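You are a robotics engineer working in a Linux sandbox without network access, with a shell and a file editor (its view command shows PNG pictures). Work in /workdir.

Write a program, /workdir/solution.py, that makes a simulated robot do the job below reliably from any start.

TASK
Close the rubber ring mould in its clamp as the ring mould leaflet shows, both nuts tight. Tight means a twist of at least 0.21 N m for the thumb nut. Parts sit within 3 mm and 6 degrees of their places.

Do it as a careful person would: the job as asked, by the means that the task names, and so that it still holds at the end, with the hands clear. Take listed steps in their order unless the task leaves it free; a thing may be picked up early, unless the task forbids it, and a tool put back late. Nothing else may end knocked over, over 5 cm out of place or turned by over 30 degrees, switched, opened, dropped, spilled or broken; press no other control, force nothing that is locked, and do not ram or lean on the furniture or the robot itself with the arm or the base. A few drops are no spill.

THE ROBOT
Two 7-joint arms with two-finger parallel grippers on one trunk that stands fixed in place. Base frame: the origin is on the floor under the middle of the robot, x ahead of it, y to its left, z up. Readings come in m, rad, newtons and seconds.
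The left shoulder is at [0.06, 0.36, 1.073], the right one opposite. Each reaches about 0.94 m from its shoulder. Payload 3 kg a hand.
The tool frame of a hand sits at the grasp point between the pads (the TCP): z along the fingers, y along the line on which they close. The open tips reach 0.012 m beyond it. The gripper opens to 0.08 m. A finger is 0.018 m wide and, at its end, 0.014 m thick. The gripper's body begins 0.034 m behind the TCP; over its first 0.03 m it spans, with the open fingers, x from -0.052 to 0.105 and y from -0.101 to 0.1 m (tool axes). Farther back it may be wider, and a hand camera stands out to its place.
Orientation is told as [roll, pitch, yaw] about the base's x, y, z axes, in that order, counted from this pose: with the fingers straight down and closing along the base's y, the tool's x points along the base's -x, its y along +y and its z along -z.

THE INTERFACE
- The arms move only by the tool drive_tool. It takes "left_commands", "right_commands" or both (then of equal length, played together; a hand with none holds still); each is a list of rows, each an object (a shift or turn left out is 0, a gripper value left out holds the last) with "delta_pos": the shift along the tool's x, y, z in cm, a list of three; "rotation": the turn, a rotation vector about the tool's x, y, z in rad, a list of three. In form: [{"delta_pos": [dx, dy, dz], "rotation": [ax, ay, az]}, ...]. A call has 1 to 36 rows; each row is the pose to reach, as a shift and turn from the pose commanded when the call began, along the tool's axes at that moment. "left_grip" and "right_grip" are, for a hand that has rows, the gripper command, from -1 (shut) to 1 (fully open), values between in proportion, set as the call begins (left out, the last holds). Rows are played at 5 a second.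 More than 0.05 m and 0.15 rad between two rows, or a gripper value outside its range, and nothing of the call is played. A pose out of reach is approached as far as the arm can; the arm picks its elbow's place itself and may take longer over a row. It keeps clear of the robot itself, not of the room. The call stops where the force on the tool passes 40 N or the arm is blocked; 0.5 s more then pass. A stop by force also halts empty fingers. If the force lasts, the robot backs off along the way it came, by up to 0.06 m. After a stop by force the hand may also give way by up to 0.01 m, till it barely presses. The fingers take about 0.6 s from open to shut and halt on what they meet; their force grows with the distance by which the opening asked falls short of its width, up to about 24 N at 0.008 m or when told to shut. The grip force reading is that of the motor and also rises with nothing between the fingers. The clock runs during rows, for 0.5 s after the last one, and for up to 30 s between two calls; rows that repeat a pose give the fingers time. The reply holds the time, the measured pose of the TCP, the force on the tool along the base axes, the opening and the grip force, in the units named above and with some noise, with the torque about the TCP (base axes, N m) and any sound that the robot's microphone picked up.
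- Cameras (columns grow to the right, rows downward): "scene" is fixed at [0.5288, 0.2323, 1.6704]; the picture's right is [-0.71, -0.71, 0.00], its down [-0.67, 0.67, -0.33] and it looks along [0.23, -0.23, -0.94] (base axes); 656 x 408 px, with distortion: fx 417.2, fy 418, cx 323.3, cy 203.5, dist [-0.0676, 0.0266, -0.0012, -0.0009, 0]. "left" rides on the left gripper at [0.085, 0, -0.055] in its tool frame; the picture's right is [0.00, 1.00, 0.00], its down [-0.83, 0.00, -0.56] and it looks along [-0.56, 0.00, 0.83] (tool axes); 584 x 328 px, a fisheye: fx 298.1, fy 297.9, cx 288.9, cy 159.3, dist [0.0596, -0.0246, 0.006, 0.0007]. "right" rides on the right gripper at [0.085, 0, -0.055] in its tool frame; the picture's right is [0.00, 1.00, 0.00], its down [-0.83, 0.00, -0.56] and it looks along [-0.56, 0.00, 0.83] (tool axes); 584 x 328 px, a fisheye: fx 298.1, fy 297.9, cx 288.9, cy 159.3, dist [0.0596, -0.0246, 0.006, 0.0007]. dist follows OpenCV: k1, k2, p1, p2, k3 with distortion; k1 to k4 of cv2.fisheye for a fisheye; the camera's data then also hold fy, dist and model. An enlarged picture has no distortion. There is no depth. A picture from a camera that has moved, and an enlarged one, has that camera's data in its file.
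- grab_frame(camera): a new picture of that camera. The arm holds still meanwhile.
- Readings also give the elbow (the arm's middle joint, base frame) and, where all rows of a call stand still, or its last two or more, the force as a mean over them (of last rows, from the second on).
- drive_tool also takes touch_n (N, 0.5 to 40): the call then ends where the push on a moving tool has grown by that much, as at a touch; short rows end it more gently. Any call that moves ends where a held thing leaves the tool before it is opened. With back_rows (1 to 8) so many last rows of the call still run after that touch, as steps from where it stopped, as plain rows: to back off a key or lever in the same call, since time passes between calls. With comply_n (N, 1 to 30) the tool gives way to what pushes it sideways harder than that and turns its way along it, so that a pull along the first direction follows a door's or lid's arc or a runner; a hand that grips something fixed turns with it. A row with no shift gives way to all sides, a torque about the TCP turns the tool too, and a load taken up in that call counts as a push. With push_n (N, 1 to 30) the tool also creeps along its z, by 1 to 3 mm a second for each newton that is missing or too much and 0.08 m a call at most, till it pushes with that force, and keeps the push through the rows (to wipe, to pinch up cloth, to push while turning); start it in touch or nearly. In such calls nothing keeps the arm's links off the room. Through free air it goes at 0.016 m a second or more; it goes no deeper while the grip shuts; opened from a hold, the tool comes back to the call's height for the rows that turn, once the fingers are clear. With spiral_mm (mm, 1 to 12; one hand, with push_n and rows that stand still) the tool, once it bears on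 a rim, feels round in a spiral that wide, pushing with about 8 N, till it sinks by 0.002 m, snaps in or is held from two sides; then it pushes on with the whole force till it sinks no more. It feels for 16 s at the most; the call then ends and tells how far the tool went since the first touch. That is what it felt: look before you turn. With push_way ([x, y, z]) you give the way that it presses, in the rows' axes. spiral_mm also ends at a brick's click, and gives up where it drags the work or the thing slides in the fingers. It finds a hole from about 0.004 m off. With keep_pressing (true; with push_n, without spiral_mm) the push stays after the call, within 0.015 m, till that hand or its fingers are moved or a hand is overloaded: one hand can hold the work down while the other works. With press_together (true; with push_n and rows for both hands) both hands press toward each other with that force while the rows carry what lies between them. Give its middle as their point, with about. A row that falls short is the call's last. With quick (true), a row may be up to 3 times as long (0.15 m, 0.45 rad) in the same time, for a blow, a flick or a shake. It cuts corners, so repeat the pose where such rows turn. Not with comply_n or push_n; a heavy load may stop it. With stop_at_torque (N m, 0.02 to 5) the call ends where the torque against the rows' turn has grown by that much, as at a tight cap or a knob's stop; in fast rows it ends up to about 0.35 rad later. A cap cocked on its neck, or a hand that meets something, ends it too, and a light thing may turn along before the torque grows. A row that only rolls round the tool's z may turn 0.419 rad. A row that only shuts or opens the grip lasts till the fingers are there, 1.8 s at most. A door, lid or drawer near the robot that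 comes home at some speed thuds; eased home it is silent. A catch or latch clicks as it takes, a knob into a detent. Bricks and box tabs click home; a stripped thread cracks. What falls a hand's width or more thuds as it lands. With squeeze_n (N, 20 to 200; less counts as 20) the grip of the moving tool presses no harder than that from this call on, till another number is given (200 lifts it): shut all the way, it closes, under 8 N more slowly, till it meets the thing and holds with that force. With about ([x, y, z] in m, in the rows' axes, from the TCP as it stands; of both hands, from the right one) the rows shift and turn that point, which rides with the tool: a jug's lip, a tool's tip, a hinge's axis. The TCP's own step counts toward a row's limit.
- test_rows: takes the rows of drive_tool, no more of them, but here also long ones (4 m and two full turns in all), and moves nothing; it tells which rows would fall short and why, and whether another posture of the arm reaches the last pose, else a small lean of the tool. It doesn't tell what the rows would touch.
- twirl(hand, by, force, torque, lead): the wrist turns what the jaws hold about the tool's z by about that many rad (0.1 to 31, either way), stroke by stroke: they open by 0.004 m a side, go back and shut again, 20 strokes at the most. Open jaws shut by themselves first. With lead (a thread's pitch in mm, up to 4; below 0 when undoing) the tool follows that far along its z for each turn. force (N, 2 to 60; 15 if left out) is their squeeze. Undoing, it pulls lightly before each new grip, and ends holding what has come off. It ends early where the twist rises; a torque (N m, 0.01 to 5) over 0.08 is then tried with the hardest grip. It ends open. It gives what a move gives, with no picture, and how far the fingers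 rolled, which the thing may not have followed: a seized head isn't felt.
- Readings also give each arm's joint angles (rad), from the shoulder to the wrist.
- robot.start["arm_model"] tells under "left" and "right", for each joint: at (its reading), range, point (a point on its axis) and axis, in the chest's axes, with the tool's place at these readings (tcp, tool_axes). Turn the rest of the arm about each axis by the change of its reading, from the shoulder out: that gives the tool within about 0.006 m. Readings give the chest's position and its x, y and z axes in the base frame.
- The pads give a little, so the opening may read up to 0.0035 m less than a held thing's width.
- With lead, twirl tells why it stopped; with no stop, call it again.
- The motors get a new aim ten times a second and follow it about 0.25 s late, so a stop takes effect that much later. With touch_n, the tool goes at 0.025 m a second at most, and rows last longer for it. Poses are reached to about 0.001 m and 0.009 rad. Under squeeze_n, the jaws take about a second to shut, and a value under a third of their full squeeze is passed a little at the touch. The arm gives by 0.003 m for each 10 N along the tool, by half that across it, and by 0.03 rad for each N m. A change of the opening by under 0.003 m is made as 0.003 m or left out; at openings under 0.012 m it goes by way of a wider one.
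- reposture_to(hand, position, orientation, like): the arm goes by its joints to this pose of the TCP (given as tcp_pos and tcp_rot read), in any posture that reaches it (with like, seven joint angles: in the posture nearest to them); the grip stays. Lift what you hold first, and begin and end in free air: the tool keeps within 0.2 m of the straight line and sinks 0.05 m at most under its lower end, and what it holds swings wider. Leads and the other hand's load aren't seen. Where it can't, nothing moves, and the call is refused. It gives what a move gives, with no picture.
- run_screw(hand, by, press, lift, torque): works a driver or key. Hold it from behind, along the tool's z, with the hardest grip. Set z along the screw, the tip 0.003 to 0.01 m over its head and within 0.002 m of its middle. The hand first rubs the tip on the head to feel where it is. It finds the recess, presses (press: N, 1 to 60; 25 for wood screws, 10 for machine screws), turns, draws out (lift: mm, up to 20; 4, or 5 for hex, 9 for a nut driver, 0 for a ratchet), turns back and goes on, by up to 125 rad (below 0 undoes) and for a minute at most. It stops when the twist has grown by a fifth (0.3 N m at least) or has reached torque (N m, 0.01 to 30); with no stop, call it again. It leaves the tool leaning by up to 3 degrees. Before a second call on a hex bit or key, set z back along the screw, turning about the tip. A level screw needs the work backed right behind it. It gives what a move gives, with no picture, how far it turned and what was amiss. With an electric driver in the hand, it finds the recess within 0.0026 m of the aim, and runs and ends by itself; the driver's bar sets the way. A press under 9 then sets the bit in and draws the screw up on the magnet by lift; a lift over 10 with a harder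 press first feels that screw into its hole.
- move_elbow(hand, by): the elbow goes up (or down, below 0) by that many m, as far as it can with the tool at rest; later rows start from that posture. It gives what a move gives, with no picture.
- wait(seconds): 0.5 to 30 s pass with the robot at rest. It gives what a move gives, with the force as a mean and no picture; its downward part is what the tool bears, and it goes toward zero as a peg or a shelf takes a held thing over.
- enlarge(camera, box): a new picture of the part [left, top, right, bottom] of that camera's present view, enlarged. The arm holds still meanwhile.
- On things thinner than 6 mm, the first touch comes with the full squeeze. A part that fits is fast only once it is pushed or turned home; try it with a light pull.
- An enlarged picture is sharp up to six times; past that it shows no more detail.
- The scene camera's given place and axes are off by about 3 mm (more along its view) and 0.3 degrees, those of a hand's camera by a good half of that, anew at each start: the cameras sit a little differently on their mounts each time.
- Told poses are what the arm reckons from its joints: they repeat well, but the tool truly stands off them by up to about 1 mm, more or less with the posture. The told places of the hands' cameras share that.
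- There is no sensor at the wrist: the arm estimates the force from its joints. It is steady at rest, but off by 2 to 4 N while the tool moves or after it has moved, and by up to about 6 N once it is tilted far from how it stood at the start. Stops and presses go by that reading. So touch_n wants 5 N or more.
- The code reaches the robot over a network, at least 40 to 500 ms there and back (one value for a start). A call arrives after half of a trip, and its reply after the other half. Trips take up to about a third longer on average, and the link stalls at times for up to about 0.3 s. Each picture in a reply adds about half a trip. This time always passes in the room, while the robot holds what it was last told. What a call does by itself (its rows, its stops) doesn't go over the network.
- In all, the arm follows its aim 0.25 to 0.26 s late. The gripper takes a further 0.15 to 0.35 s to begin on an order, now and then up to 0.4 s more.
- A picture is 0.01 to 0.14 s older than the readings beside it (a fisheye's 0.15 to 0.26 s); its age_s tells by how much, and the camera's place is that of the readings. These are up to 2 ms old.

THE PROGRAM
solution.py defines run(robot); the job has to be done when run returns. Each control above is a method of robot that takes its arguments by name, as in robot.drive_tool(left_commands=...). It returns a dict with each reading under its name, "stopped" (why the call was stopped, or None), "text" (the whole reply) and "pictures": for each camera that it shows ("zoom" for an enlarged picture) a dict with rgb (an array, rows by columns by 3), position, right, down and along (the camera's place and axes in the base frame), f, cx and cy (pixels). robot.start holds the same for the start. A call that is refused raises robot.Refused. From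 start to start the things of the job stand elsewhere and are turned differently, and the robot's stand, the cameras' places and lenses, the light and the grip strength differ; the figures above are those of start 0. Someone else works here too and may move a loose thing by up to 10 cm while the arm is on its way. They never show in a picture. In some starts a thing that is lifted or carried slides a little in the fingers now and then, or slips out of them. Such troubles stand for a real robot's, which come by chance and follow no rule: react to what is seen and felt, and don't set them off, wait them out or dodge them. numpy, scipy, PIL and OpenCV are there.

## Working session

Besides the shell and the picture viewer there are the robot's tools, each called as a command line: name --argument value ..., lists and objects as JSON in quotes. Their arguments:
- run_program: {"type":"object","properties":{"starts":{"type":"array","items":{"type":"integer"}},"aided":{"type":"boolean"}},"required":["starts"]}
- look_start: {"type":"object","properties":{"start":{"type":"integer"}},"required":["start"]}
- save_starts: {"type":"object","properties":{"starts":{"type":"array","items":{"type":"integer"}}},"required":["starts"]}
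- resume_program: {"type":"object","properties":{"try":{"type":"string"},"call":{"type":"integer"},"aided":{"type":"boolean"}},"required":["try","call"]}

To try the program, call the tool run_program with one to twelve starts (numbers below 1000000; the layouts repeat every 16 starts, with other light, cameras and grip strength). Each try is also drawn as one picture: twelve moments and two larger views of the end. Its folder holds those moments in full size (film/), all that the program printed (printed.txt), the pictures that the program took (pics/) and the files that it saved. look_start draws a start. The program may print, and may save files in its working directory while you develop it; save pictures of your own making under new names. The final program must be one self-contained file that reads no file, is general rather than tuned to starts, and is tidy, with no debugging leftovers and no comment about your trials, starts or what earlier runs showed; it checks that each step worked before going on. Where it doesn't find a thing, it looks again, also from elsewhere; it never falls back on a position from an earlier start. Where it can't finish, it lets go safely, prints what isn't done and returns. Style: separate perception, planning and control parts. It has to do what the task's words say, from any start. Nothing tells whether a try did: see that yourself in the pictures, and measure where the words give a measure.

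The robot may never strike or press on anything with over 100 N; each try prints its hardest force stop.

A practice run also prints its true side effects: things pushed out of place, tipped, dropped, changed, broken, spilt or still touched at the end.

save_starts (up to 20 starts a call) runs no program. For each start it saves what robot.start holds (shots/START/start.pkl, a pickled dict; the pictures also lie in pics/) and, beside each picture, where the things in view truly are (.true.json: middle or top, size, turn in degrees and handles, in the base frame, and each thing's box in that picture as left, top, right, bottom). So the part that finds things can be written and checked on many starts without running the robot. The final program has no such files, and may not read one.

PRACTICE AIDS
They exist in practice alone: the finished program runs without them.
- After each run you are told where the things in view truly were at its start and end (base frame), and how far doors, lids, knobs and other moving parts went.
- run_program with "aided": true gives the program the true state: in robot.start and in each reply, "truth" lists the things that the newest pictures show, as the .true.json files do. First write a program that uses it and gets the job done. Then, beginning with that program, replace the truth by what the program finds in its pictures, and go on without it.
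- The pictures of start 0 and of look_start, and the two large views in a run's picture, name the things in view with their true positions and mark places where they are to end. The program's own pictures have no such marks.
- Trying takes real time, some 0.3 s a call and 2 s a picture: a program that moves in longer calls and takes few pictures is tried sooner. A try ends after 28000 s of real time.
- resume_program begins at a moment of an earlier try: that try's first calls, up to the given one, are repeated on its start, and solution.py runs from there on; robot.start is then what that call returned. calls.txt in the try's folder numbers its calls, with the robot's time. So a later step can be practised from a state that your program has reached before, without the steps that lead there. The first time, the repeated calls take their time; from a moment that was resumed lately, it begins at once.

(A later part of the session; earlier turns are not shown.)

```bash
cd /workdir && cat src/30_fit.py src/35_find.py
```

```text
# ======================================================================================
# Perception
# ======================================================================================

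class Grid:
    """A map of the table from above: rows run along x, columns along y."""

    CELL, LOW, SHAPE = 2 * MM, np.array([0.2, -0.7]), (520, 700)

    @classmethod
    def cells(cls, points):
        cells = np.clip(np.rint((points[..., :2] - cls.LOW) / cls.CELL), 0, np.subtract(cls.SHAPE, 1)).astype(int)
        return cells[..., 0], cells[..., 1]

    @classmethod
    def place(cls, cell):
        return cls.LOW + np.asarray(cell) * cls.CELL

    @classmethod
    def paint(cls, image, points, value):
        """Fill the convex hull of the points."""
        corners = np.rint(16 * (points[:, :2] - cls.LOW)[:, ::-1] / cls.CELL).astype(np.int32)
        return cv2.fillConvexPoly(image, cv2.convexHull(corners), value, shift=4)

    @classmethod
    def depth_inside(cls, mask):
        return cv2.distanceTransform(mask.astype(np.uint8), cv2.DIST_L2, 5) * cls.CELL


class View:
    """An undistorted picture, the camera's pose, and the things that may stand in its way."""

    def __init__(self, picture, camera, blockers=()):
        self.rgb = np.asarray(picture["rgb"], np.uint8)
        self.image = cv2.GaussianBlur(self.rgb.astype(np.float32), (0, 0), 0.8)
        self.focal = np.array([picture["f"], picture.get("fy", picture["f"])])
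        self.centre = np.array([picture["cx"], picture["cy"]])
        self.camera, self.blockers = camera, list(blockers)

    @classmethod
    def imagined(cls, camera, blockers):
        """A blank view of about the field of a hand's camera, to tell what it would show."""
        return cls({"rgb": np.zeros((60, 110, 3)), "f": 50.0, "cx": 55.0, "cy": 30.0}, camera, blockers)

    @property
    def eye(self):
        return self.camera[:3, 3]

    def local(self, points):
        return (points - self.eye) @ self.camera[:3, :3]

    def project(self, points):
        local = self.local(points)
        return self.centre + self.focal * local[..., :2] / np.maximum(local[..., 2:], 1e-3)

    def on_level(self, pixels, z):
        """Where the rays through the pixels meet a level plane."""
        slopes = (np.asarray(pixels) - self.centre) / self.focal
        rays = np.concatenate([slopes, np.ones_like(slopes[..., :1])], -1) @ self.camera[:3, :3].T
        return self.eye + rays * (z - self.eye[2]) / np.minimum(rays[..., 2:], -1e-3)

    def contains(self, pixels, border=4):
        return ((pixels > border) & (pixels < np.array(self.rgb.shape[1::-1]) - 1 - border)).all(-1)

    def sample(self, pixels, image=None):
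        image = self.image if image is None else image
        flat = np.asarray(pixels, np.float32).reshape(-1, 2)
        padded = np.resize(flat, (int(np.ceil(len(flat) / 512)) or 1, 512, 2))
        values = cv2.remap(image, padded[..., 0], padded[..., 1], cv2.INTER_LINEAR, borderMode=cv2.BORDER_REPLICATE)
        return values.reshape(-1, *image.shape[2:])[:len(flat)].reshape(*np.shape(pixels)[:-1], *image.shape[2:])

    def hidden(self, points, things, margin):
        hidden = np.zeros(len(points), bool)
        for solids, pose in things:
            back = inverse(pose)
            eye, local = transform(back, self.eye), transform(back, points)
            for solid in solids:
                hidden |= solid.hides(eye, local, margin)
        return hidden

    def clear_of(self, points, others):
        """Which points are in the picture, with neither the hand nor another thing before them."""
        return self.contains(self.project(points)) & ~self.hidden(points, list(others) + self.blockers, 0.8 * MM)

    def shadow_of(self, things, margin):
        """The pixels that the things cover."""
        mask = np.zeros(self.rgb.shape[:2], np.uint8)
        for solids, pose in things:
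            for solid in solids:
                points = transform(pose, solid.grown(margin).skin(30 * MM))
                if self.local(points)[:, 2].min() > 0.02:
                    cv2.fillConvexPoly(mask, cv2.convexHull(self.project(points).round().astype(np.int32)), 1)
        return mask > 0

    @cached_property
    def unblocked(self):
        return ~self.shadow_of(self.blockers, 2 * MM)

    @cached_property
    def colours(self):
        """A mask for each colour that matters."""
        hue, saturation, value = np.moveaxis(cv2.cvtColor(self.image / 255, cv2.COLOR_RGB2HSV), -1, 0)
        blue = (hue > 190) & (hue < 240) & (saturation > 0.22)
        light = np.median(value[blue]) if blue.mean() > 0.02 else 0.45
        return {"table": blue,
                "pink": ((hue > 315) | (hue < 10)) & (saturation > 0.17) & (saturation < 0.6),
                "gold": (hue > 12) & (hue < 80) & (saturation > 0.3),
                "steel": (saturation < 0.22) & (value > 0.7 * light),
                "black": (saturation < 0.26) & (value < 0.9 * light)}

    def from_above(self, mask, z):
        """The mask laid onto the map's grid at height z, with NaN where the view shows nothing."""
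        plane = np.array([[0, Grid.CELL, Grid.LOW[0] - self.eye[0]], [Grid.CELL, 0, Grid.LOW[1] - self.eye[1]],
                          [0, 0, z - self.eye[2]]])
        lens = np.array([[self.focal[0], 0, self.centre[0]], [0, self.focal[1], self.centre[1]], [0, 0, 1]])
        return cv2.warpPerspective(np.where(self.unblocked, mask, np.nan).astype(np.float32),
                                   lens @ self.camera[:3, :3].T @ plane, Grid.SHAPE[::-1],
                                   flags=cv2.INTER_LINEAR | cv2.WARP_INVERSE_MAP, borderValue=np.nan)


def own_edges(view, shape, pose, others):
    eye = transform(inverse(pose), view.eye)
    edges = np.concatenate([shape.edges] + [side.flanks(eye) for side in shape.round_sides])
    points = transform(pose, edges[:, :3])
    facing = np.abs((unit(edges[:, :3] - eye) * edges[:, 3:]).sum(-1)) < 0.97
    return edges[facing & view.clear_of(points, others) & ~view.hidden(points, [(shape.solids, pose)], -0.25 * MM)]


def visible_edges(view, shape, pose, others):
    """The samples of the edges of the shape and its riders that the view shows, in the shape's own frame."""
    members = [(shape, np.eye(4)), *shape.riders]
    bodies = [(member.solids, pose @ offset) for member, offset in members]
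    shown = []
    for index, (member, offset) in enumerate(members):
        edges = own_edges(view, member, pose @ offset, [*others, *bodies[:index], *bodies[index + 1:]])
        shown.append(np.hstack([transform(offset, edges[:, :3]), edges[:, 3:] @ offset[:3, :3].T]))
    return np.concatenate(shown)


def projected_edges(view, edges, pose):
    """The edge samples as points, pixels and unit normals in the picture."""
    points = transform(pose, edges[:, :3])
    pixels = view.project(points)
    along = unit(view.project(points + 0.1 * MM * edges[:, 3:] @ pose[:3, :3].T) - pixels)
    return points, pixels, np.stack([-along[:, 1], along[:, 0]], -1)


def nearest_steps(view, pixels, normals, reach):
    """How far along each normal the colour steps most sharply, and how clear that step is (0 to 1)."""
    offsets = np.arange(-reach - 2, reach + 3)
    along = np.stack([normals[:, 1], -normals[:, 0]], -1)
    grid = (pixels[:, None, None] + offsets[None, :, None, None] * normals[:, None, None]
            + np.array([-2, 0, 2])[None, None, :, None] * along[:, None, None])
    profile = view.sample(grid).mean(2)
    steps = np.linalg.norm(profile[:, 2:] - profile[:, :-2], axis=-1)
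    contrast = steps[:, 1:-1] / (profile[:, 2:-2].mean(-1) + 40)
    peaks = (steps[:, 1:-1] >= steps[:, :-2]) & (steps[:, 1:-1] > steps[:, 2:])
    merit = peaks * np.minimum(contrast, 0.5) * np.exp(-0.7 * (offsets[2:-2] / reach) ** 2)
    rows, best = np.arange(len(pixels)), merit.argmax(1)
    before, peak, after = (steps[rows, best + k] for k in range(3))
    fraction = 0.5 * (before - after) / np.minimum(before - 2 * peak + after, -1e-6)
    clarity = peaks[rows, best] * np.clip((contrast[rows, best] - 0.035) / 0.1, 0, 1)
    return offsets[2:-2][best] + np.clip(fraction, -0.5, 0.5), clarity


def edge_equations(view, edges, pose, reach):
    """Pixel misfits of the edges, their weights, and their slopes for a step of the part and of the camera."""
    points, pixels, normals = projected_edges(view, edges, pose)
    local = view.local(points)
    reach = int(np.clip(reach * view.focal[0] / local[:, 2].mean(), 3, 30))
    misfits, clarity = nearest_steps(view, pixels, normals, reach)
    slope = normals * view.focal / local[:, 2:]
    slope = np.column_stack([slope, -(slope * local[:, :2]).sum(-1) / local[:, 2]])
    world = slope @ view.camera[:3, :3].T
    by_part = np.hstack([world, np.cross(points - pose[:3, 3], world)])
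    by_camera = -np.hstack([slope, np.cross(local, slope)])
    return misfits, clarity, by_part, by_camera, reach


def solve_robustly(slopes, misfits, clarity, scale, prior_weights, prior_misfits):
    """Least squares that discounts stray edges; all edges together count as a few dozen measurements."""
    step = np.zeros(slopes.shape[1])
    share = min(1.0, 60 / max(clarity.sum(), 1)) / 0.5 ** 2
    for width in (2 * scale, scale, scale):
        weights = share * clarity / (1 + ((misfits - slopes @ step) / width) ** 2) ** 2
        normal = (slopes * weights[:, None]).T @ slopes + prior_weights
        step = np.linalg.solve(normal, slopes.T @ (weights * misfits) + prior_weights @ prior_misfits)
    return step


def pose_difference(target, pose):
    return np.concatenate([target[:3, 3] - pose[:3, 3], rotation_vector(target[:3, :3] @ pose[:3, :3].T)])


def fit_pose(views, shape, pose, leeway, others=(), anchor=None, reach=2 * MM, axes=np.eye(3)):
    """Draw the shape's edges onto those in the views; leeway says how far the pose may leave the anchor.

    Leeway is three shifts and three turns along the given axes. Returns the pose and the share of the visible edges that the pictures bear out.
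    """
    anchor = pose if anchor is None else anchor
    frame = np.kron(np.eye(2), axes)
    prior = frame @ np.diag(np.asarray(leeway) ** -2.0) @ frame.T
    support = 0.0
    for stage in (1, 1, 0.6, 0.6, 0.3, 0.3, 0.2):
        shown = [(view, visible_edges(view, shape, pose, others)) for view in views]
        equations = [edge_equations(view, edges, pose, stage * reach) for view, edges in shown if len(edges) > 8]
        if not equations:
            return pose, 0.0
        misfits, clarity, slopes = (np.concatenate([part[k] for part in equations]) for k in range(3))
        scale = max(1.2, 0.35 * max(part[4] for part in equations))
        step = solve_robustly(slopes, misfits, clarity, scale, prior, pose_difference(anchor, pose))
        support = float((np.minimum(2 * clarity, 1) * (np.abs(misfits - slopes @ step) < 1.3)).mean())
        pose = nudged(pose, step)
    return pose, support


def fit_mount(views, shape, pose, others):
    """The small shift and turn of the camera on its mount that makes all views of one resting part agree.

    Returns it with the part's pose and the support that the views then give.
    """
    views, told = [copy.copy(view) for view in views], [view.camera for view in views]
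    pose = fit_pose(views, shape, pose, ANY_HEIGHT, others, reach=6 * MM)[0]
    mount = np.zeros(6)
    leeway = np.array([0.02, 0.02, 0.02, 1e-3, 1e-3, 0.3] + [1.5 * MM] * 3 + [0.003] * 3)
    for reach in (3.5, 3.5, 2, 2, 1, 1, 0.7, 0.7):
        equations = [edge_equations(view, visible_edges(view, shape, pose, others), pose, reach * MM) for view in views]
        misfits, clarity, by_part, by_camera = (np.concatenate([part[k] for part in equations]) for k in range(4))
        slopes = np.hstack([by_part, by_camera])
        prior = np.concatenate([np.zeros(3), swing_between(pose[:3, 2], UP), -mount])
        step = solve_robustly(slopes, misfits, clarity, 0.5 * equations[0][4], np.diag((0.25 * leeway) ** -2.0), prior)
        pose, mount = nudged(pose, step[:6]), mount + step[6:]
        for view, camera in zip(views, told):
            view.camera = camera @ nudged(np.eye(4), mount)
    return nudged(np.eye(4), mount), pose, np.median([fit_pose([view], shape, pose, ANY_HEIGHT, others)[1] for view in views])


ON_TABLE = (0.01, 0.01, 0.3 * MM, 0.0003, 0.0003, 0.3)
ANY_HEIGHT = (0.01, 0.01, 0.01, 0.002, 0.002, 0.3)
IN_STACK = (1 * MM, 1 * MM, 0.1 * MM, 0.0003, 0.0003, 0.02)
ON_STUD = (0.1 * MM, 0.1 * MM, 3 * MM, 0.0003, 0.0003, 0.3)
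IN_FINGERS = (1 * MM, 0.3 * MM, 2 * MM, 0.002, 0.03, 0.003)
FAIR_SUPPORT, CLEAR_SUPPORT, FULL_SUPPORT = 0.42, 0.52, 0.78


def levelled(pose):
    return flat_pose(*pose[:3, 3], yaw_of(pose))


def leeway_for(shape, leeway):
    """A round part has no turn about its axis to be found."""
    return leeway[:5] + (1e-3,) if shape.is_round else leeway


def hull_slice(views, masks, z):
    """The cells at height z that every view shows inside its mask; NaN where none looks."""
    return np.fmin.reduce([view.from_above(mask, z) for view, mask in zip(views, masks)])


def table_height(views):
    """Roughly the height at which the views agree best on where the table's top shows."""
    def discord(z):
        layers = [view.from_above(view.colours["table"], z) for view in views]
        shared = np.isfinite(layers).sum(0) > 1
        most, least = np.fmax.reduce(layers)[shared], np.fmin.reduce(layers)[shared]
        return (most - least).sum() / max(most.sum(), 1.0) if most.sum() > 2000 else 1.0

    rough = min(np.arange(0.56, 0.92, 0.02), key=discord)
    return min(rough + np.arange(-16, 17, 4) * MM, key=discord) - 4 * MM


def wide_parts(mask):
    """The parts of a map's mask that are wider than any part of the mould."""
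    return Grid.depth_inside(Grid.depth_inside(mask) <= 0.06) < 0.06


def outline_template(shape, yaw):
    """Weights that add up the cells inside the outline and take off those in a band around it."""
    corners = shape.outline @ rotation(UP * yaw)[:2, :2].T
    half = int(np.abs(corners).max() / Grid.CELL) + 4
    inside = np.zeros((8 * (2 * half + 1),) * 2, np.uint8)
    cv2.fillConvexPoly(inside, np.rint(8 * (corners[:, ::-1] / Grid.CELL + half) + 3.5).astype(np.int32), 1)
    band = (cv2.distanceTransform(1 - inside, cv2.DIST_L2, 3) < 20) & (inside == 0)
    inside, band = (cv2.resize(part.astype(np.float32), None, fx=1 / 8, fy=1 / 8, interpolation=cv2.INTER_AREA)
                    for part in (inside, band))
    return inside / inside.sum() - band / band.sum()


def outline_matches(views, shape, table, allowed, colours):
    """Poses at which the shape's outline stands out in its colours, the best first, with their scores."""
    evidence = hull_slice(views, [np.any([view.colours[name] for name in colours], 0) for view in views], table + shape.height)
    if shape.waist < shape.height:
        evidence = np.fmin(evidence, hull_slice(views, [~view.colours["table"] for view in views], table + shape.waist))
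    evidence = np.nan_to_num(evidence, nan=0.4)
    yaws = np.arange(0, np.pi, np.radians(5)) if shape.period >= np.pi else [0.0]
    scores = np.array([cv2.filter2D(evidence, -1, outline_template(shape, yaw)) for yaw in yaws])
    best = scores.max(0) * allowed
    peaks = np.argwhere((best > 0.42) & (best == ndimage.maximum_filter(best, int(shape.width / Grid.CELL))))
    peaks = sorted(map(tuple, peaks), key=lambda cell: -best[cell])[:5]
    return [(flat_pose(*Grid.place(cell), table, yaws[scores[:, cell[0], cell[1]].argmax()]), float(best[cell])) for cell in peaks]


def look_alike_turns(shape):
    """Turns that leave the outline as it is, or nearly, but not the part."""
    return {2 * np.pi: (0.0, np.pi), np.pi / 6: (0.0, np.pi / 12)}.get(shape.period, (0.0,))


def fit_any_way_round(view, shape, pose, others):
    fits = [fit_pose([view], shape, pose @ flat_pose(yaw=turn), leeway_for(shape, ON_TABLE), others, reach=4 * MM)
            for turn in look_alike_turns(shape)]
    return max(fits, key=lambda fit: fit[1])


def fit_held(view, shape, pose, axes, others):
    """Where a held part is, which may have slid or tipped between the fingers; axes are the tool's."""
    best = pose, 0.0
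    for tip, slide in itertools.product((0.0, 0.15, -0.15), (0, 3, 6, -3, 9, 12)):
        guess = nudged(pose, np.concatenate([-UP * slide * MM, axes[:, 1] * tip]))
        fit = fit_pose([view], shape, guess, leeway_for(shape, IN_FINGERS), others, reach=2.5 * MM, axes=axes)
        best = max(best, fit, key=lambda fit: fit[1])
        if best[1] > FULL_SUPPORT:
            break
    return best


def fit_view_by_view(views, shape, pose, others):
    """The mean of the fits to each view alone, which bears cameras that disagree a little."""
    shown = [len(visible_edges(view, shape, pose, others)) for view in views]
    fits = [fit_pose([view], shape, pose, leeway_for(shape, ON_TABLE), others, reach=4 * MM)
            for view, count in zip(views, shown) if count > 0.6 * max(shown)]
    weights = np.array([support for _, support in fits]) ** 3 + 1e-6
    if not fits:
        return pose, 0.0
    step = np.average([pose_difference(fitted, pose) for fitted, _ in fits], 0, weights)
    return nudged(pose, step), float(np.mean([support for _, support in fits]))


def looks_hollow(views, top):
    """Whether a brass part's top has a dark middle, as the bush's funnel has."""
    middle = top + np.concatenate([circle(radius * MM, 0, count=12)[:, :3] for radius in (1, 2.5, 4)])
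    rim = top + circle(6.5 * MM, 0, count=24)[:, :3]
    ratios = [np.percentile(view.sample(view.project(middle))[:, 0], 15) / np.median(view.sample(view.project(rim))[:, 0] + 1)
              for view in views if view.clear_of(middle, ()).all()]
    return bool(ratios) and np.median(ratios) < 0.8


def brass_top_agrees(views, shape, pose):
    return not shape.is_round or looks_hollow(views, transform(pose, UP * shape.height)) == (shape is BUSH)


def sightings(views, shape, table, allowed, others=(), colours=None):
    """Where the views show a part of this shape standing on the table: (merit, shape, pose), merit up to 1."""
    found = []
    for guess, score in outline_matches(views, shape, table, allowed, colours or [shape.colour]):
        fits = [fit_view_by_view(views, shape, guess @ flat_pose(yaw=turn), others) for turn in look_alike_turns(shape)]
        pose, support = max(fits, key=lambda fit: fit[1])
        if support > 0.45:
            found.append((support * np.sqrt(score) * (1 if brass_top_agrees(views, shape, pose) else 0.6), shape, pose))
    return found
```

```bash
cd /workdir && cat src/38_scene.py src/45_arm.py src/48_views.py
```

```text
@dataclass(eq=False)
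class Thing:
    shape: Shape
    pose: np.ndarray = None

    @property
    def name(self):
        return self.shape.name

    @property
    def position(self):
        return self.pose[:3, 3]

    def covers(self, point, margin):
        local = transform(inverse(self.pose), point)[:2].astype(np.float32)
        return cv2.pointPolygonTest((self.shape.outline / MM).astype(np.float32), tuple(local / MM), True) > -margin / MM


def nearest_equivalent(shape, pose, former):
    """Of the poses that look the same, the one that is turned least from the former."""
    if former is None or shape.is_round:
        return pose
    turn = yaw_of(former) - yaw_of(pose)
    return pose @ flat_pose(yaw=turn - wrapped(turn, shape.period))


def best_assignment(things, found):
    """For each thing a sighting of its shape or None, no two at one place, with the greatest merit in all."""
    def merit(choice):
        chosen = [sighting for sighting in choice if sighting]
        if any(np.linalg.norm(a[2][:2, 3] - b[2][:2, 3]) < 0.45 * (a[1].width + b[1].width)
               for a, b in itertools.combinations(chosen, 2)):
            return -1.0
        return sum(sighting[0] for sighting in chosen)

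    options = [[None] + [sighting for sighting in found if sighting[1] is thing.shape] for thing in things]
    return max(itertools.product(*options), key=merit)


class Scene:
    """What is known of the table and of the things on it."""

    LOW_CLUTTER, TALL_CLUTTER, CLUTTER_SLOPE = 24 * MM, 0.28, 2.8

    def __init__(self):
        self.clamp, self.yellow, self.stout, self.slim, self.pink, self.plate, self.bush = map(
            Thing, (CLAMP, YELLOW, STOUT, SLIM, PINK, PLATE, BUSH))
        self.nuts = [Thing(NUT), Thing(NUT)]
        self.parts = [self.yellow, self.stout, self.slim, self.pink, self.plate, *self.nuts, self.bush]
        self.mounted, self.held = [], None
        self.table = self.clutter = self.bare = None

    @property
    def stack(self):
        return [self.clamp] + self.mounted

    @property
    def loose(self):
        return [part for part in self.parts if part not in self.mounted and part is not self.held]

    def bodies(self, without=()):
        absent = [*without, *self.carried_with(self.held)]
        return [(thing.shape.solids, thing.pose) for thing in [self.clamp] + self.parts if thing.pose is not None and thing not in absent]

    def bodies_near(self, point, without=()):
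        return [body for body in self.bodies(without) if np.linalg.norm(body[1][:2, 3] - point[:2]) < 0.2]

    def stack_shape(self):
        back = inverse(self.clamp.pose) if self.mounted else None
        return replace(CLAMP, riders=tuple((part.shape, back @ part.pose) for part in self.mounted))

    def move_stack(self, pose):
        for part in self.mounted:
            part.pose = pose @ inverse(self.clamp.pose) @ part.pose
        self.clamp.pose = pose

    def carried_with(self, thing):
        return self.stack if thing is self.clamp else [thing]

    def put(self, thing, pose):
        if thing is self.clamp:
            self.move_stack(pose)
        thing.pose = pose

    @contextmanager
    def supposing(self):
        """Undo, on leaving, whatever was moved or mounted meanwhile."""
        poses, mounted = {thing: thing.pose for thing in [self.clamp] + self.parts}, list(self.mounted)
        yield
        self.mounted = mounted
        for thing, pose in poses.items():
            thing.pose = pose

    def set_table(self, z):
        for thing in [self.clamp] + self.parts:
            if thing.pose is not None:
                thing.pose = raised(thing.pose, z - self.table)
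        self.table = z

    def measure_table(self, views):
        self.table = table_height(views)
        heights = [fit_pose(views, shape, max(found, key=lambda sighting: sighting[0])[2], ANY_HEIGHT, reach=4 * MM)[0][2, 3]
                   for shape in (YELLOW, PINK, PLATE) if (found := sightings(views, shape, self.table, True))]
        self.table = float(np.median(heights)) if heights else self.table

    def find_stack(self, views):
        """Find the clamp, with all that is mounted in it, wherever it stands in the views."""
        colours = ["steel"] + [part.shape.colour for part in self.mounted]
        shape = self.stack_shape()
        shape.period = 2 * np.pi if self.mounted else np.pi
        found = sightings(views, shape, self.table, True, colours=colours)
        if found:
            self.move_stack(nearest_equivalent(CLAMP, max(found, key=lambda sighting: sighting[0])[2], self.clamp.pose))
        return bool(found)

    def survey(self, views):
        """Find all things anew; returns those that the views do not show."""
        if self.table is None:
            self.measure_table(views)
        bare = np.fmax.reduce([view.from_above(view.colours["table"], self.table) for view in views]) > 0.5
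        off_paper = ~wide_parts(~bare)
        placed = list(self.stack) if self.find_stack(views) else []
        missing = [] if placed else [self.clamp]
        for group in ([PLATE], [YELLOW], [PINK], [NUT], [STOUT, SLIM, BUSH]):
            things = [thing for thing in self.loose if thing.shape in group]
            others = [(thing.shape.solids, thing.pose) for thing in placed]
            found = [sighting for shape in {thing.shape for thing in things}
                     for sighting in sightings(views, shape, self.table, off_paper | (shape.width > NUT.width), others)
                     if not any(other.shape.colour == shape.colour and other.covers(sighting[2][:3, 3], 3 * MM) for other in placed)]
            for thing, sighting in zip(things, best_assignment(things, found)):
                thing.pose = sighting[2] if sighting else None
                (placed if sighting else missing).append(thing)
        self.map_clutter(views, bare)
        return missing

    def map_clutter(self, views, bare):
        """Heights for all else on the table: small things count as low, wide ones as leaning sheets."""
        layers = [view.from_above(np.where(view.shadow_of(self.bodies(), 5 * MM) & ~view.colours["table"], np.nan,
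                                           ~view.colours["table"]), self.table) for view in views]
        seen = np.isfinite(np.fmax.reduce([view.from_above(view.unblocked, self.table) for view in views]))
        strange = ndimage.binary_opening((np.fmin.reduce(layers) > 0.5) | ~seen, iterations=2)
        top = np.zeros(Grid.SHAPE, np.uint8)
        cells = np.argwhere(ndimage.binary_opening(bare, iterations=8))[:, ::-1].astype(np.int32)
        if len(cells):
            cv2.fillConvexPoly(top, cv2.boxPoints(cv2.minAreaRect(cells)).round().astype(np.int32), 1)
        strange_on_top = ndimage.binary_opening(strange & (top > 0), iterations=3)
        sheets = Grid.depth_inside(~wide_parts(strange_on_top)) < 0.03
        slope = np.minimum(self.CLUTTER_SLOPE * Grid.depth_inside(strange), self.TALL_CLUTTER)
        self.clutter = (strange_on_top * np.maximum(self.LOW_CLUTTER, slope * sheets)).astype(np.float32)
        self.bare = (top > 0) & ~strange

    def update_loose(self, thing, view):
        """Fit a loose thing close to where it was; returns whether the view bears it out."""
        others = self.bodies_near(thing.position, [thing])
        rivals = [other for other in self.loose if other.shape.is_round] if thing.shape.is_round else [thing]
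        fits = {}
        for rival in rivals:
            top = thing.position + UP * thing.shape.height
            start = view.on_level(view.project(top), self.table + rival.shape.height) - UP * rival.shape.height
            guesses = [make_pose(position, thing.pose[:3, :3]) for position in (thing.position, start)[:1 + (rival is not thing)]]
            pose, support = max((fit_any_way_round(view, rival.shape, guess, others) for guess in guesses), key=lambda fit: fit[1])
            fits[rival] = pose, support * (1 if brass_top_agrees([view], rival.shape, pose) else 0.6)
        best = max(fits, key=lambda rival: fits[rival][1] + 0.1 * (rival is thing))
        pose, support = fits[best]
        if support < CLEAR_SUPPORT:
            return False
        if best is not thing:
            thing.pose, best.pose = best.pose, pose
            return False
        thing.pose = nearest_equivalent(thing.shape, pose, thing.pose)
        return True

    def update_stack(self, views, leeway=ON_TABLE, reach=4 * MM):
        """Fit the clamp and what is mounted close to where they were; returns whether the views bear them out."""
        others = self.bodies_near(self.clamp.position, self.stack)
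        pose, support = fit_pose(views, self.stack_shape(), self.clamp.pose, leeway, others, levelled(self.clamp.pose), reach)
        if support < FAIR_SUPPORT:
            return False
        self.move_stack(pose)
        for thing in self.stack:
            others = self.bodies_near(thing.position, [thing])
            shown = max(len(visible_edges(view, thing.shape, thing.pose, others)) for view in views)
            if self.mounted and shown > 0.3 * len(thing.shape.edges) and thing.shape is not NUT:
                pose, support = fit_pose(views, thing.shape, levelled(thing.pose), leeway_for(thing.shape, IN_STACK), others, reach=1.5 * MM)
                thing.pose = pose if support > FAIR_SUPPORT else thing.pose
        return True

    def update_nut(self, nut, view):
        """Find how high a nut stands on its stud; returns whether the view bears it out."""
        stud = min((transform(self.clamp.pose, (*stud, 0.0)) for stud in STUDS), key=lambda foot: np.linalg.norm(foot - nut.position))
        others = self.bodies_near(nut.position, [nut])
        fits = [fit_pose([view], NUT, flat_pose(*stud + UP * height, yaw), ON_STUD, others)
                for height in np.linspace(PLATE_TOP, THREAD_START, 4) for yaw in look_alike_turns(NUT)]
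        pose, support = max(fits, key=lambda fit: fit[1])
        if support > FAIR_SUPPORT:
            nut.pose = pose
        return support > FAIR_SUPPORT

    def play_under(self, nut):
        """The gap between a nut and the plate."""
        return nut.position[2] - self.plate.position[2] - PLATE_HEIGHT

    def label_share(self, view, side):
        """How much of one long side of the clamp shows paper, where bare steel mirrors the table; None if hidden."""
        points = transform(self.clamp.pose, [(x * MM, side * 45.3 * MM, z * MM) for x in range(-40, 41, 2) for z in (4, 5.5, 7)])
        points = points[view.clear_of(points, self.bodies_near(self.clamp.position, [self.clamp]))]
        if len(points) < 50:
            return None
        return 1 - float(view.sample(view.project(points), view.colours["table"].astype(np.float32)).mean())
# ======================================================================================
# Planning
# ======================================================================================

class Reach:
    """What one arm can reach, and the paths of its tool."""

    STRETCH_MARGIN = 0.009
    ROLL_MARGIN = 0.25

    def __init__(self, model, chest):
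        points = np.array(model["point"]) + chest
        axes = np.array(model["axis"])
        start = make_pose(np.array(model["tcp"]) + chest, np.array(model["tool_axes"]).T)
        wrist = transform(inverse(start), points[5])
        self.shoulder = points[0]
        self.stretch = np.linalg.norm(points[3] - points[0]) + np.linalg.norm(points[5] - points[3])
        self.wrist_back, self.wrist_aside = -wrist[2], np.hypot(*wrist[:2])
        roll = np.arctan2(wrist[1], wrist[0])
        self.roll_range = np.sort(roll - np.sign(axes[6] @ start[:3, 2]) * (np.array(model["range"][6]) - model["at"][6]))

    def _outward(self, pose):
        """The direction from the wrist to the tool's axis, with the elbow up."""
        along = pose[:3, 2]
        forearm = unit(unit(pose[:3, 3] - self.wrist_back * along - self.shoulder) - 0.25 * UP)
        return unit(forearm - (forearm @ along) * along)

    def slack(self, pose):
        """How much farther the arm could still stretch at this pose."""
        wrist = pose[:3, 3] - self.wrist_back * pose[:3, 2] - self.wrist_aside * self._outward(pose)
        return self.stretch - self.STRETCH_MARGIN - np.linalg.norm(wrist - self.shoulder)

    def roll(self, pose):
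        """The last joint's turn at this pose, counted anticlockwise from above."""
        outward = self._outward(pose) @ pose[:3, :3]
        middle = self.roll_range.mean()
        return middle + wrapped(np.arctan2(-outward[1], -outward[0]) - middle)

    def roll_slack(self, pose):
        roll = self.roll(pose)
        return min(roll - self.roll_range[0], self.roll_range[1] - roll) - self.ROLL_MARGIN

    def allows(self, pose):
        return self.slack(pose) > 0 and self.roll_slack(pose) > 0

    def _swing_and_twist(self, pose):
        swing = swing_between(-UP, pose[:3, 2])
        twist = yaw_of(rotation(-swing) @ pose[:3, :3] @ FINGERS_DOWN)
        offset = pose[:3, 3] - self.shoulder
        expected = np.arctan2(offset[1], offset[0]) + self.roll(pose)
        return np.append(swing, expected + wrapped(twist - expected))

    def path(self, start, end, step, turn_step=0.12):
        """Poses from start to end that ease in and out and roll the way that the wrist allows."""
        first, last = self._swing_and_twist(start), self._swing_and_twist(end)
        travel = end[:3, 3] - start[:3, 3]
        length = max(np.linalg.norm(travel) / step, np.linalg.norm(last - first) / turn_step)
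        count = int(np.ceil(length)) + (2 if length > 2 else 0) or 1
        pace = np.minimum(1, np.minimum(np.arange(count) + 1, count - np.arange(count)) / 3) if length > 2 else np.ones(count)
        pace = pace if pace.sum() >= length else np.insert(pace, count // 2, 1.0)
        poses = []
        for share in np.cumsum(pace) / pace.sum():
            turn = first + share * (last - first)
            poses.append(make_pose(start[:3, 3] + share * travel, rotation(turn[:3]) @ tool_axes(turn[3])))
        return poses


class Viewpoints:
    """Tool poses from which one hand's camera sees what is needed."""

    SURVEY_ROUNDS = ([(0.52, 0.16, 0.0, -0.48), (0.76, 0.16, 0.0, -0.30)],
                     [(0.86, 0.04, 0.0, -0.05), (0.60, 0.34, 0.0, -0.45), (0.60, -0.05, -0.5, -0.35)])

    def __init__(self, reach, camera_on_tool):
        self.reach, self.camera_on_tool = reach, camera_on_tool

    def aimed_at(self, target, distance, yaw, tilt=0.0):
        axes = tool_axes(yaw, tilt)
        return make_pose(target - axes @ transform(self.camera_on_tool, (0, 0, distance)), axes)

    def usable(self, tool, terrain, skin):
        return (self.reach.slack(tool) > 8 * MM and self.reach.roll_slack(tool) > 0
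                and terrain.clearances(transform(tool, skin))[2] > 10 * MM)

    def survey(self, round_number, height):
        outward = np.sign(self.reach.shoulder[1])
        tools = [self.aimed_at(np.array([x, outward * y, height - 0.43]), 0.44, outward * yaw, tilt)
                 for x, y, yaw, tilt in self.SURVEY_ROUNDS[round_number]]
        return [tool for tool in tools if self.reach.allows(tool)]

    def all_round(self, target, terrain):
        """Views of the target from all sides, in the order of the wrist's roll."""
        offset = target - self.reach.shoulder
        rolls = np.linspace(self.reach.roll_range[0] + 0.55, self.reach.roll_range[1] - 0.55, 4)
        tools = [self.aimed_at(target, 0.19, np.arctan2(offset[1], offset[0]) + roll) for roll in rolls]
        tools.insert(2, self.aimed_at(target, 0.24, np.arctan2(offset[1], offset[0]) + rolls.mean(), -0.45))
        return [tool for tool in tools if self.usable(tool, terrain, hand_skin(FULL_OPENING))]

    def facing(self, target, normal, terrain):
        """A view down onto an upright face, or None."""
        ahead = np.arctan2(-normal[1], -normal[0])
        tools = (self.aimed_at(target, 0.21, ahead + turn, tilt) for turn in (0, 0.4, -0.4, 0.7, -0.7) for tilt in (0.1, -0.1))
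        return next((tool for tool in tools if self.usable(tool, terrain, hand_skin(FULL_OPENING))), None)

    def of_stack(self, scene, over, terrain, skin, blockers):
        """Near the tool pose over, the one that shows most of the stack past the hand and what it holds."""
        def worth(tool):
            view = View.imagined(tool @ self.camera_on_tool, [(solids, tool @ pose) for solids, pose in blockers])
            shown = len(visible_edges(view, shape, scene.clamp.pose, ()))
            return np.log(shown + 1) - 3 * np.linalg.norm(tool[:3, 3] - over[:3, 3])

        shape = scene.stack_shape()
        ahead, aside = (unit(over[:3, axis] * (1, 1, 0)) for axis in (0, 1))
        tools = [shifted(over, -back * ahead + side * aside + up * UP) for back in (0.0, 0.03, 0.06)
                 for side in (0.0, 0.06, -0.06, 0.11, -0.11) for up in (0.05, 0.08, 0.11)]
        return max((tool for tool in tools if self.usable(tool, terrain, skin)), key=worth, default=raised(over, 0.08))
```

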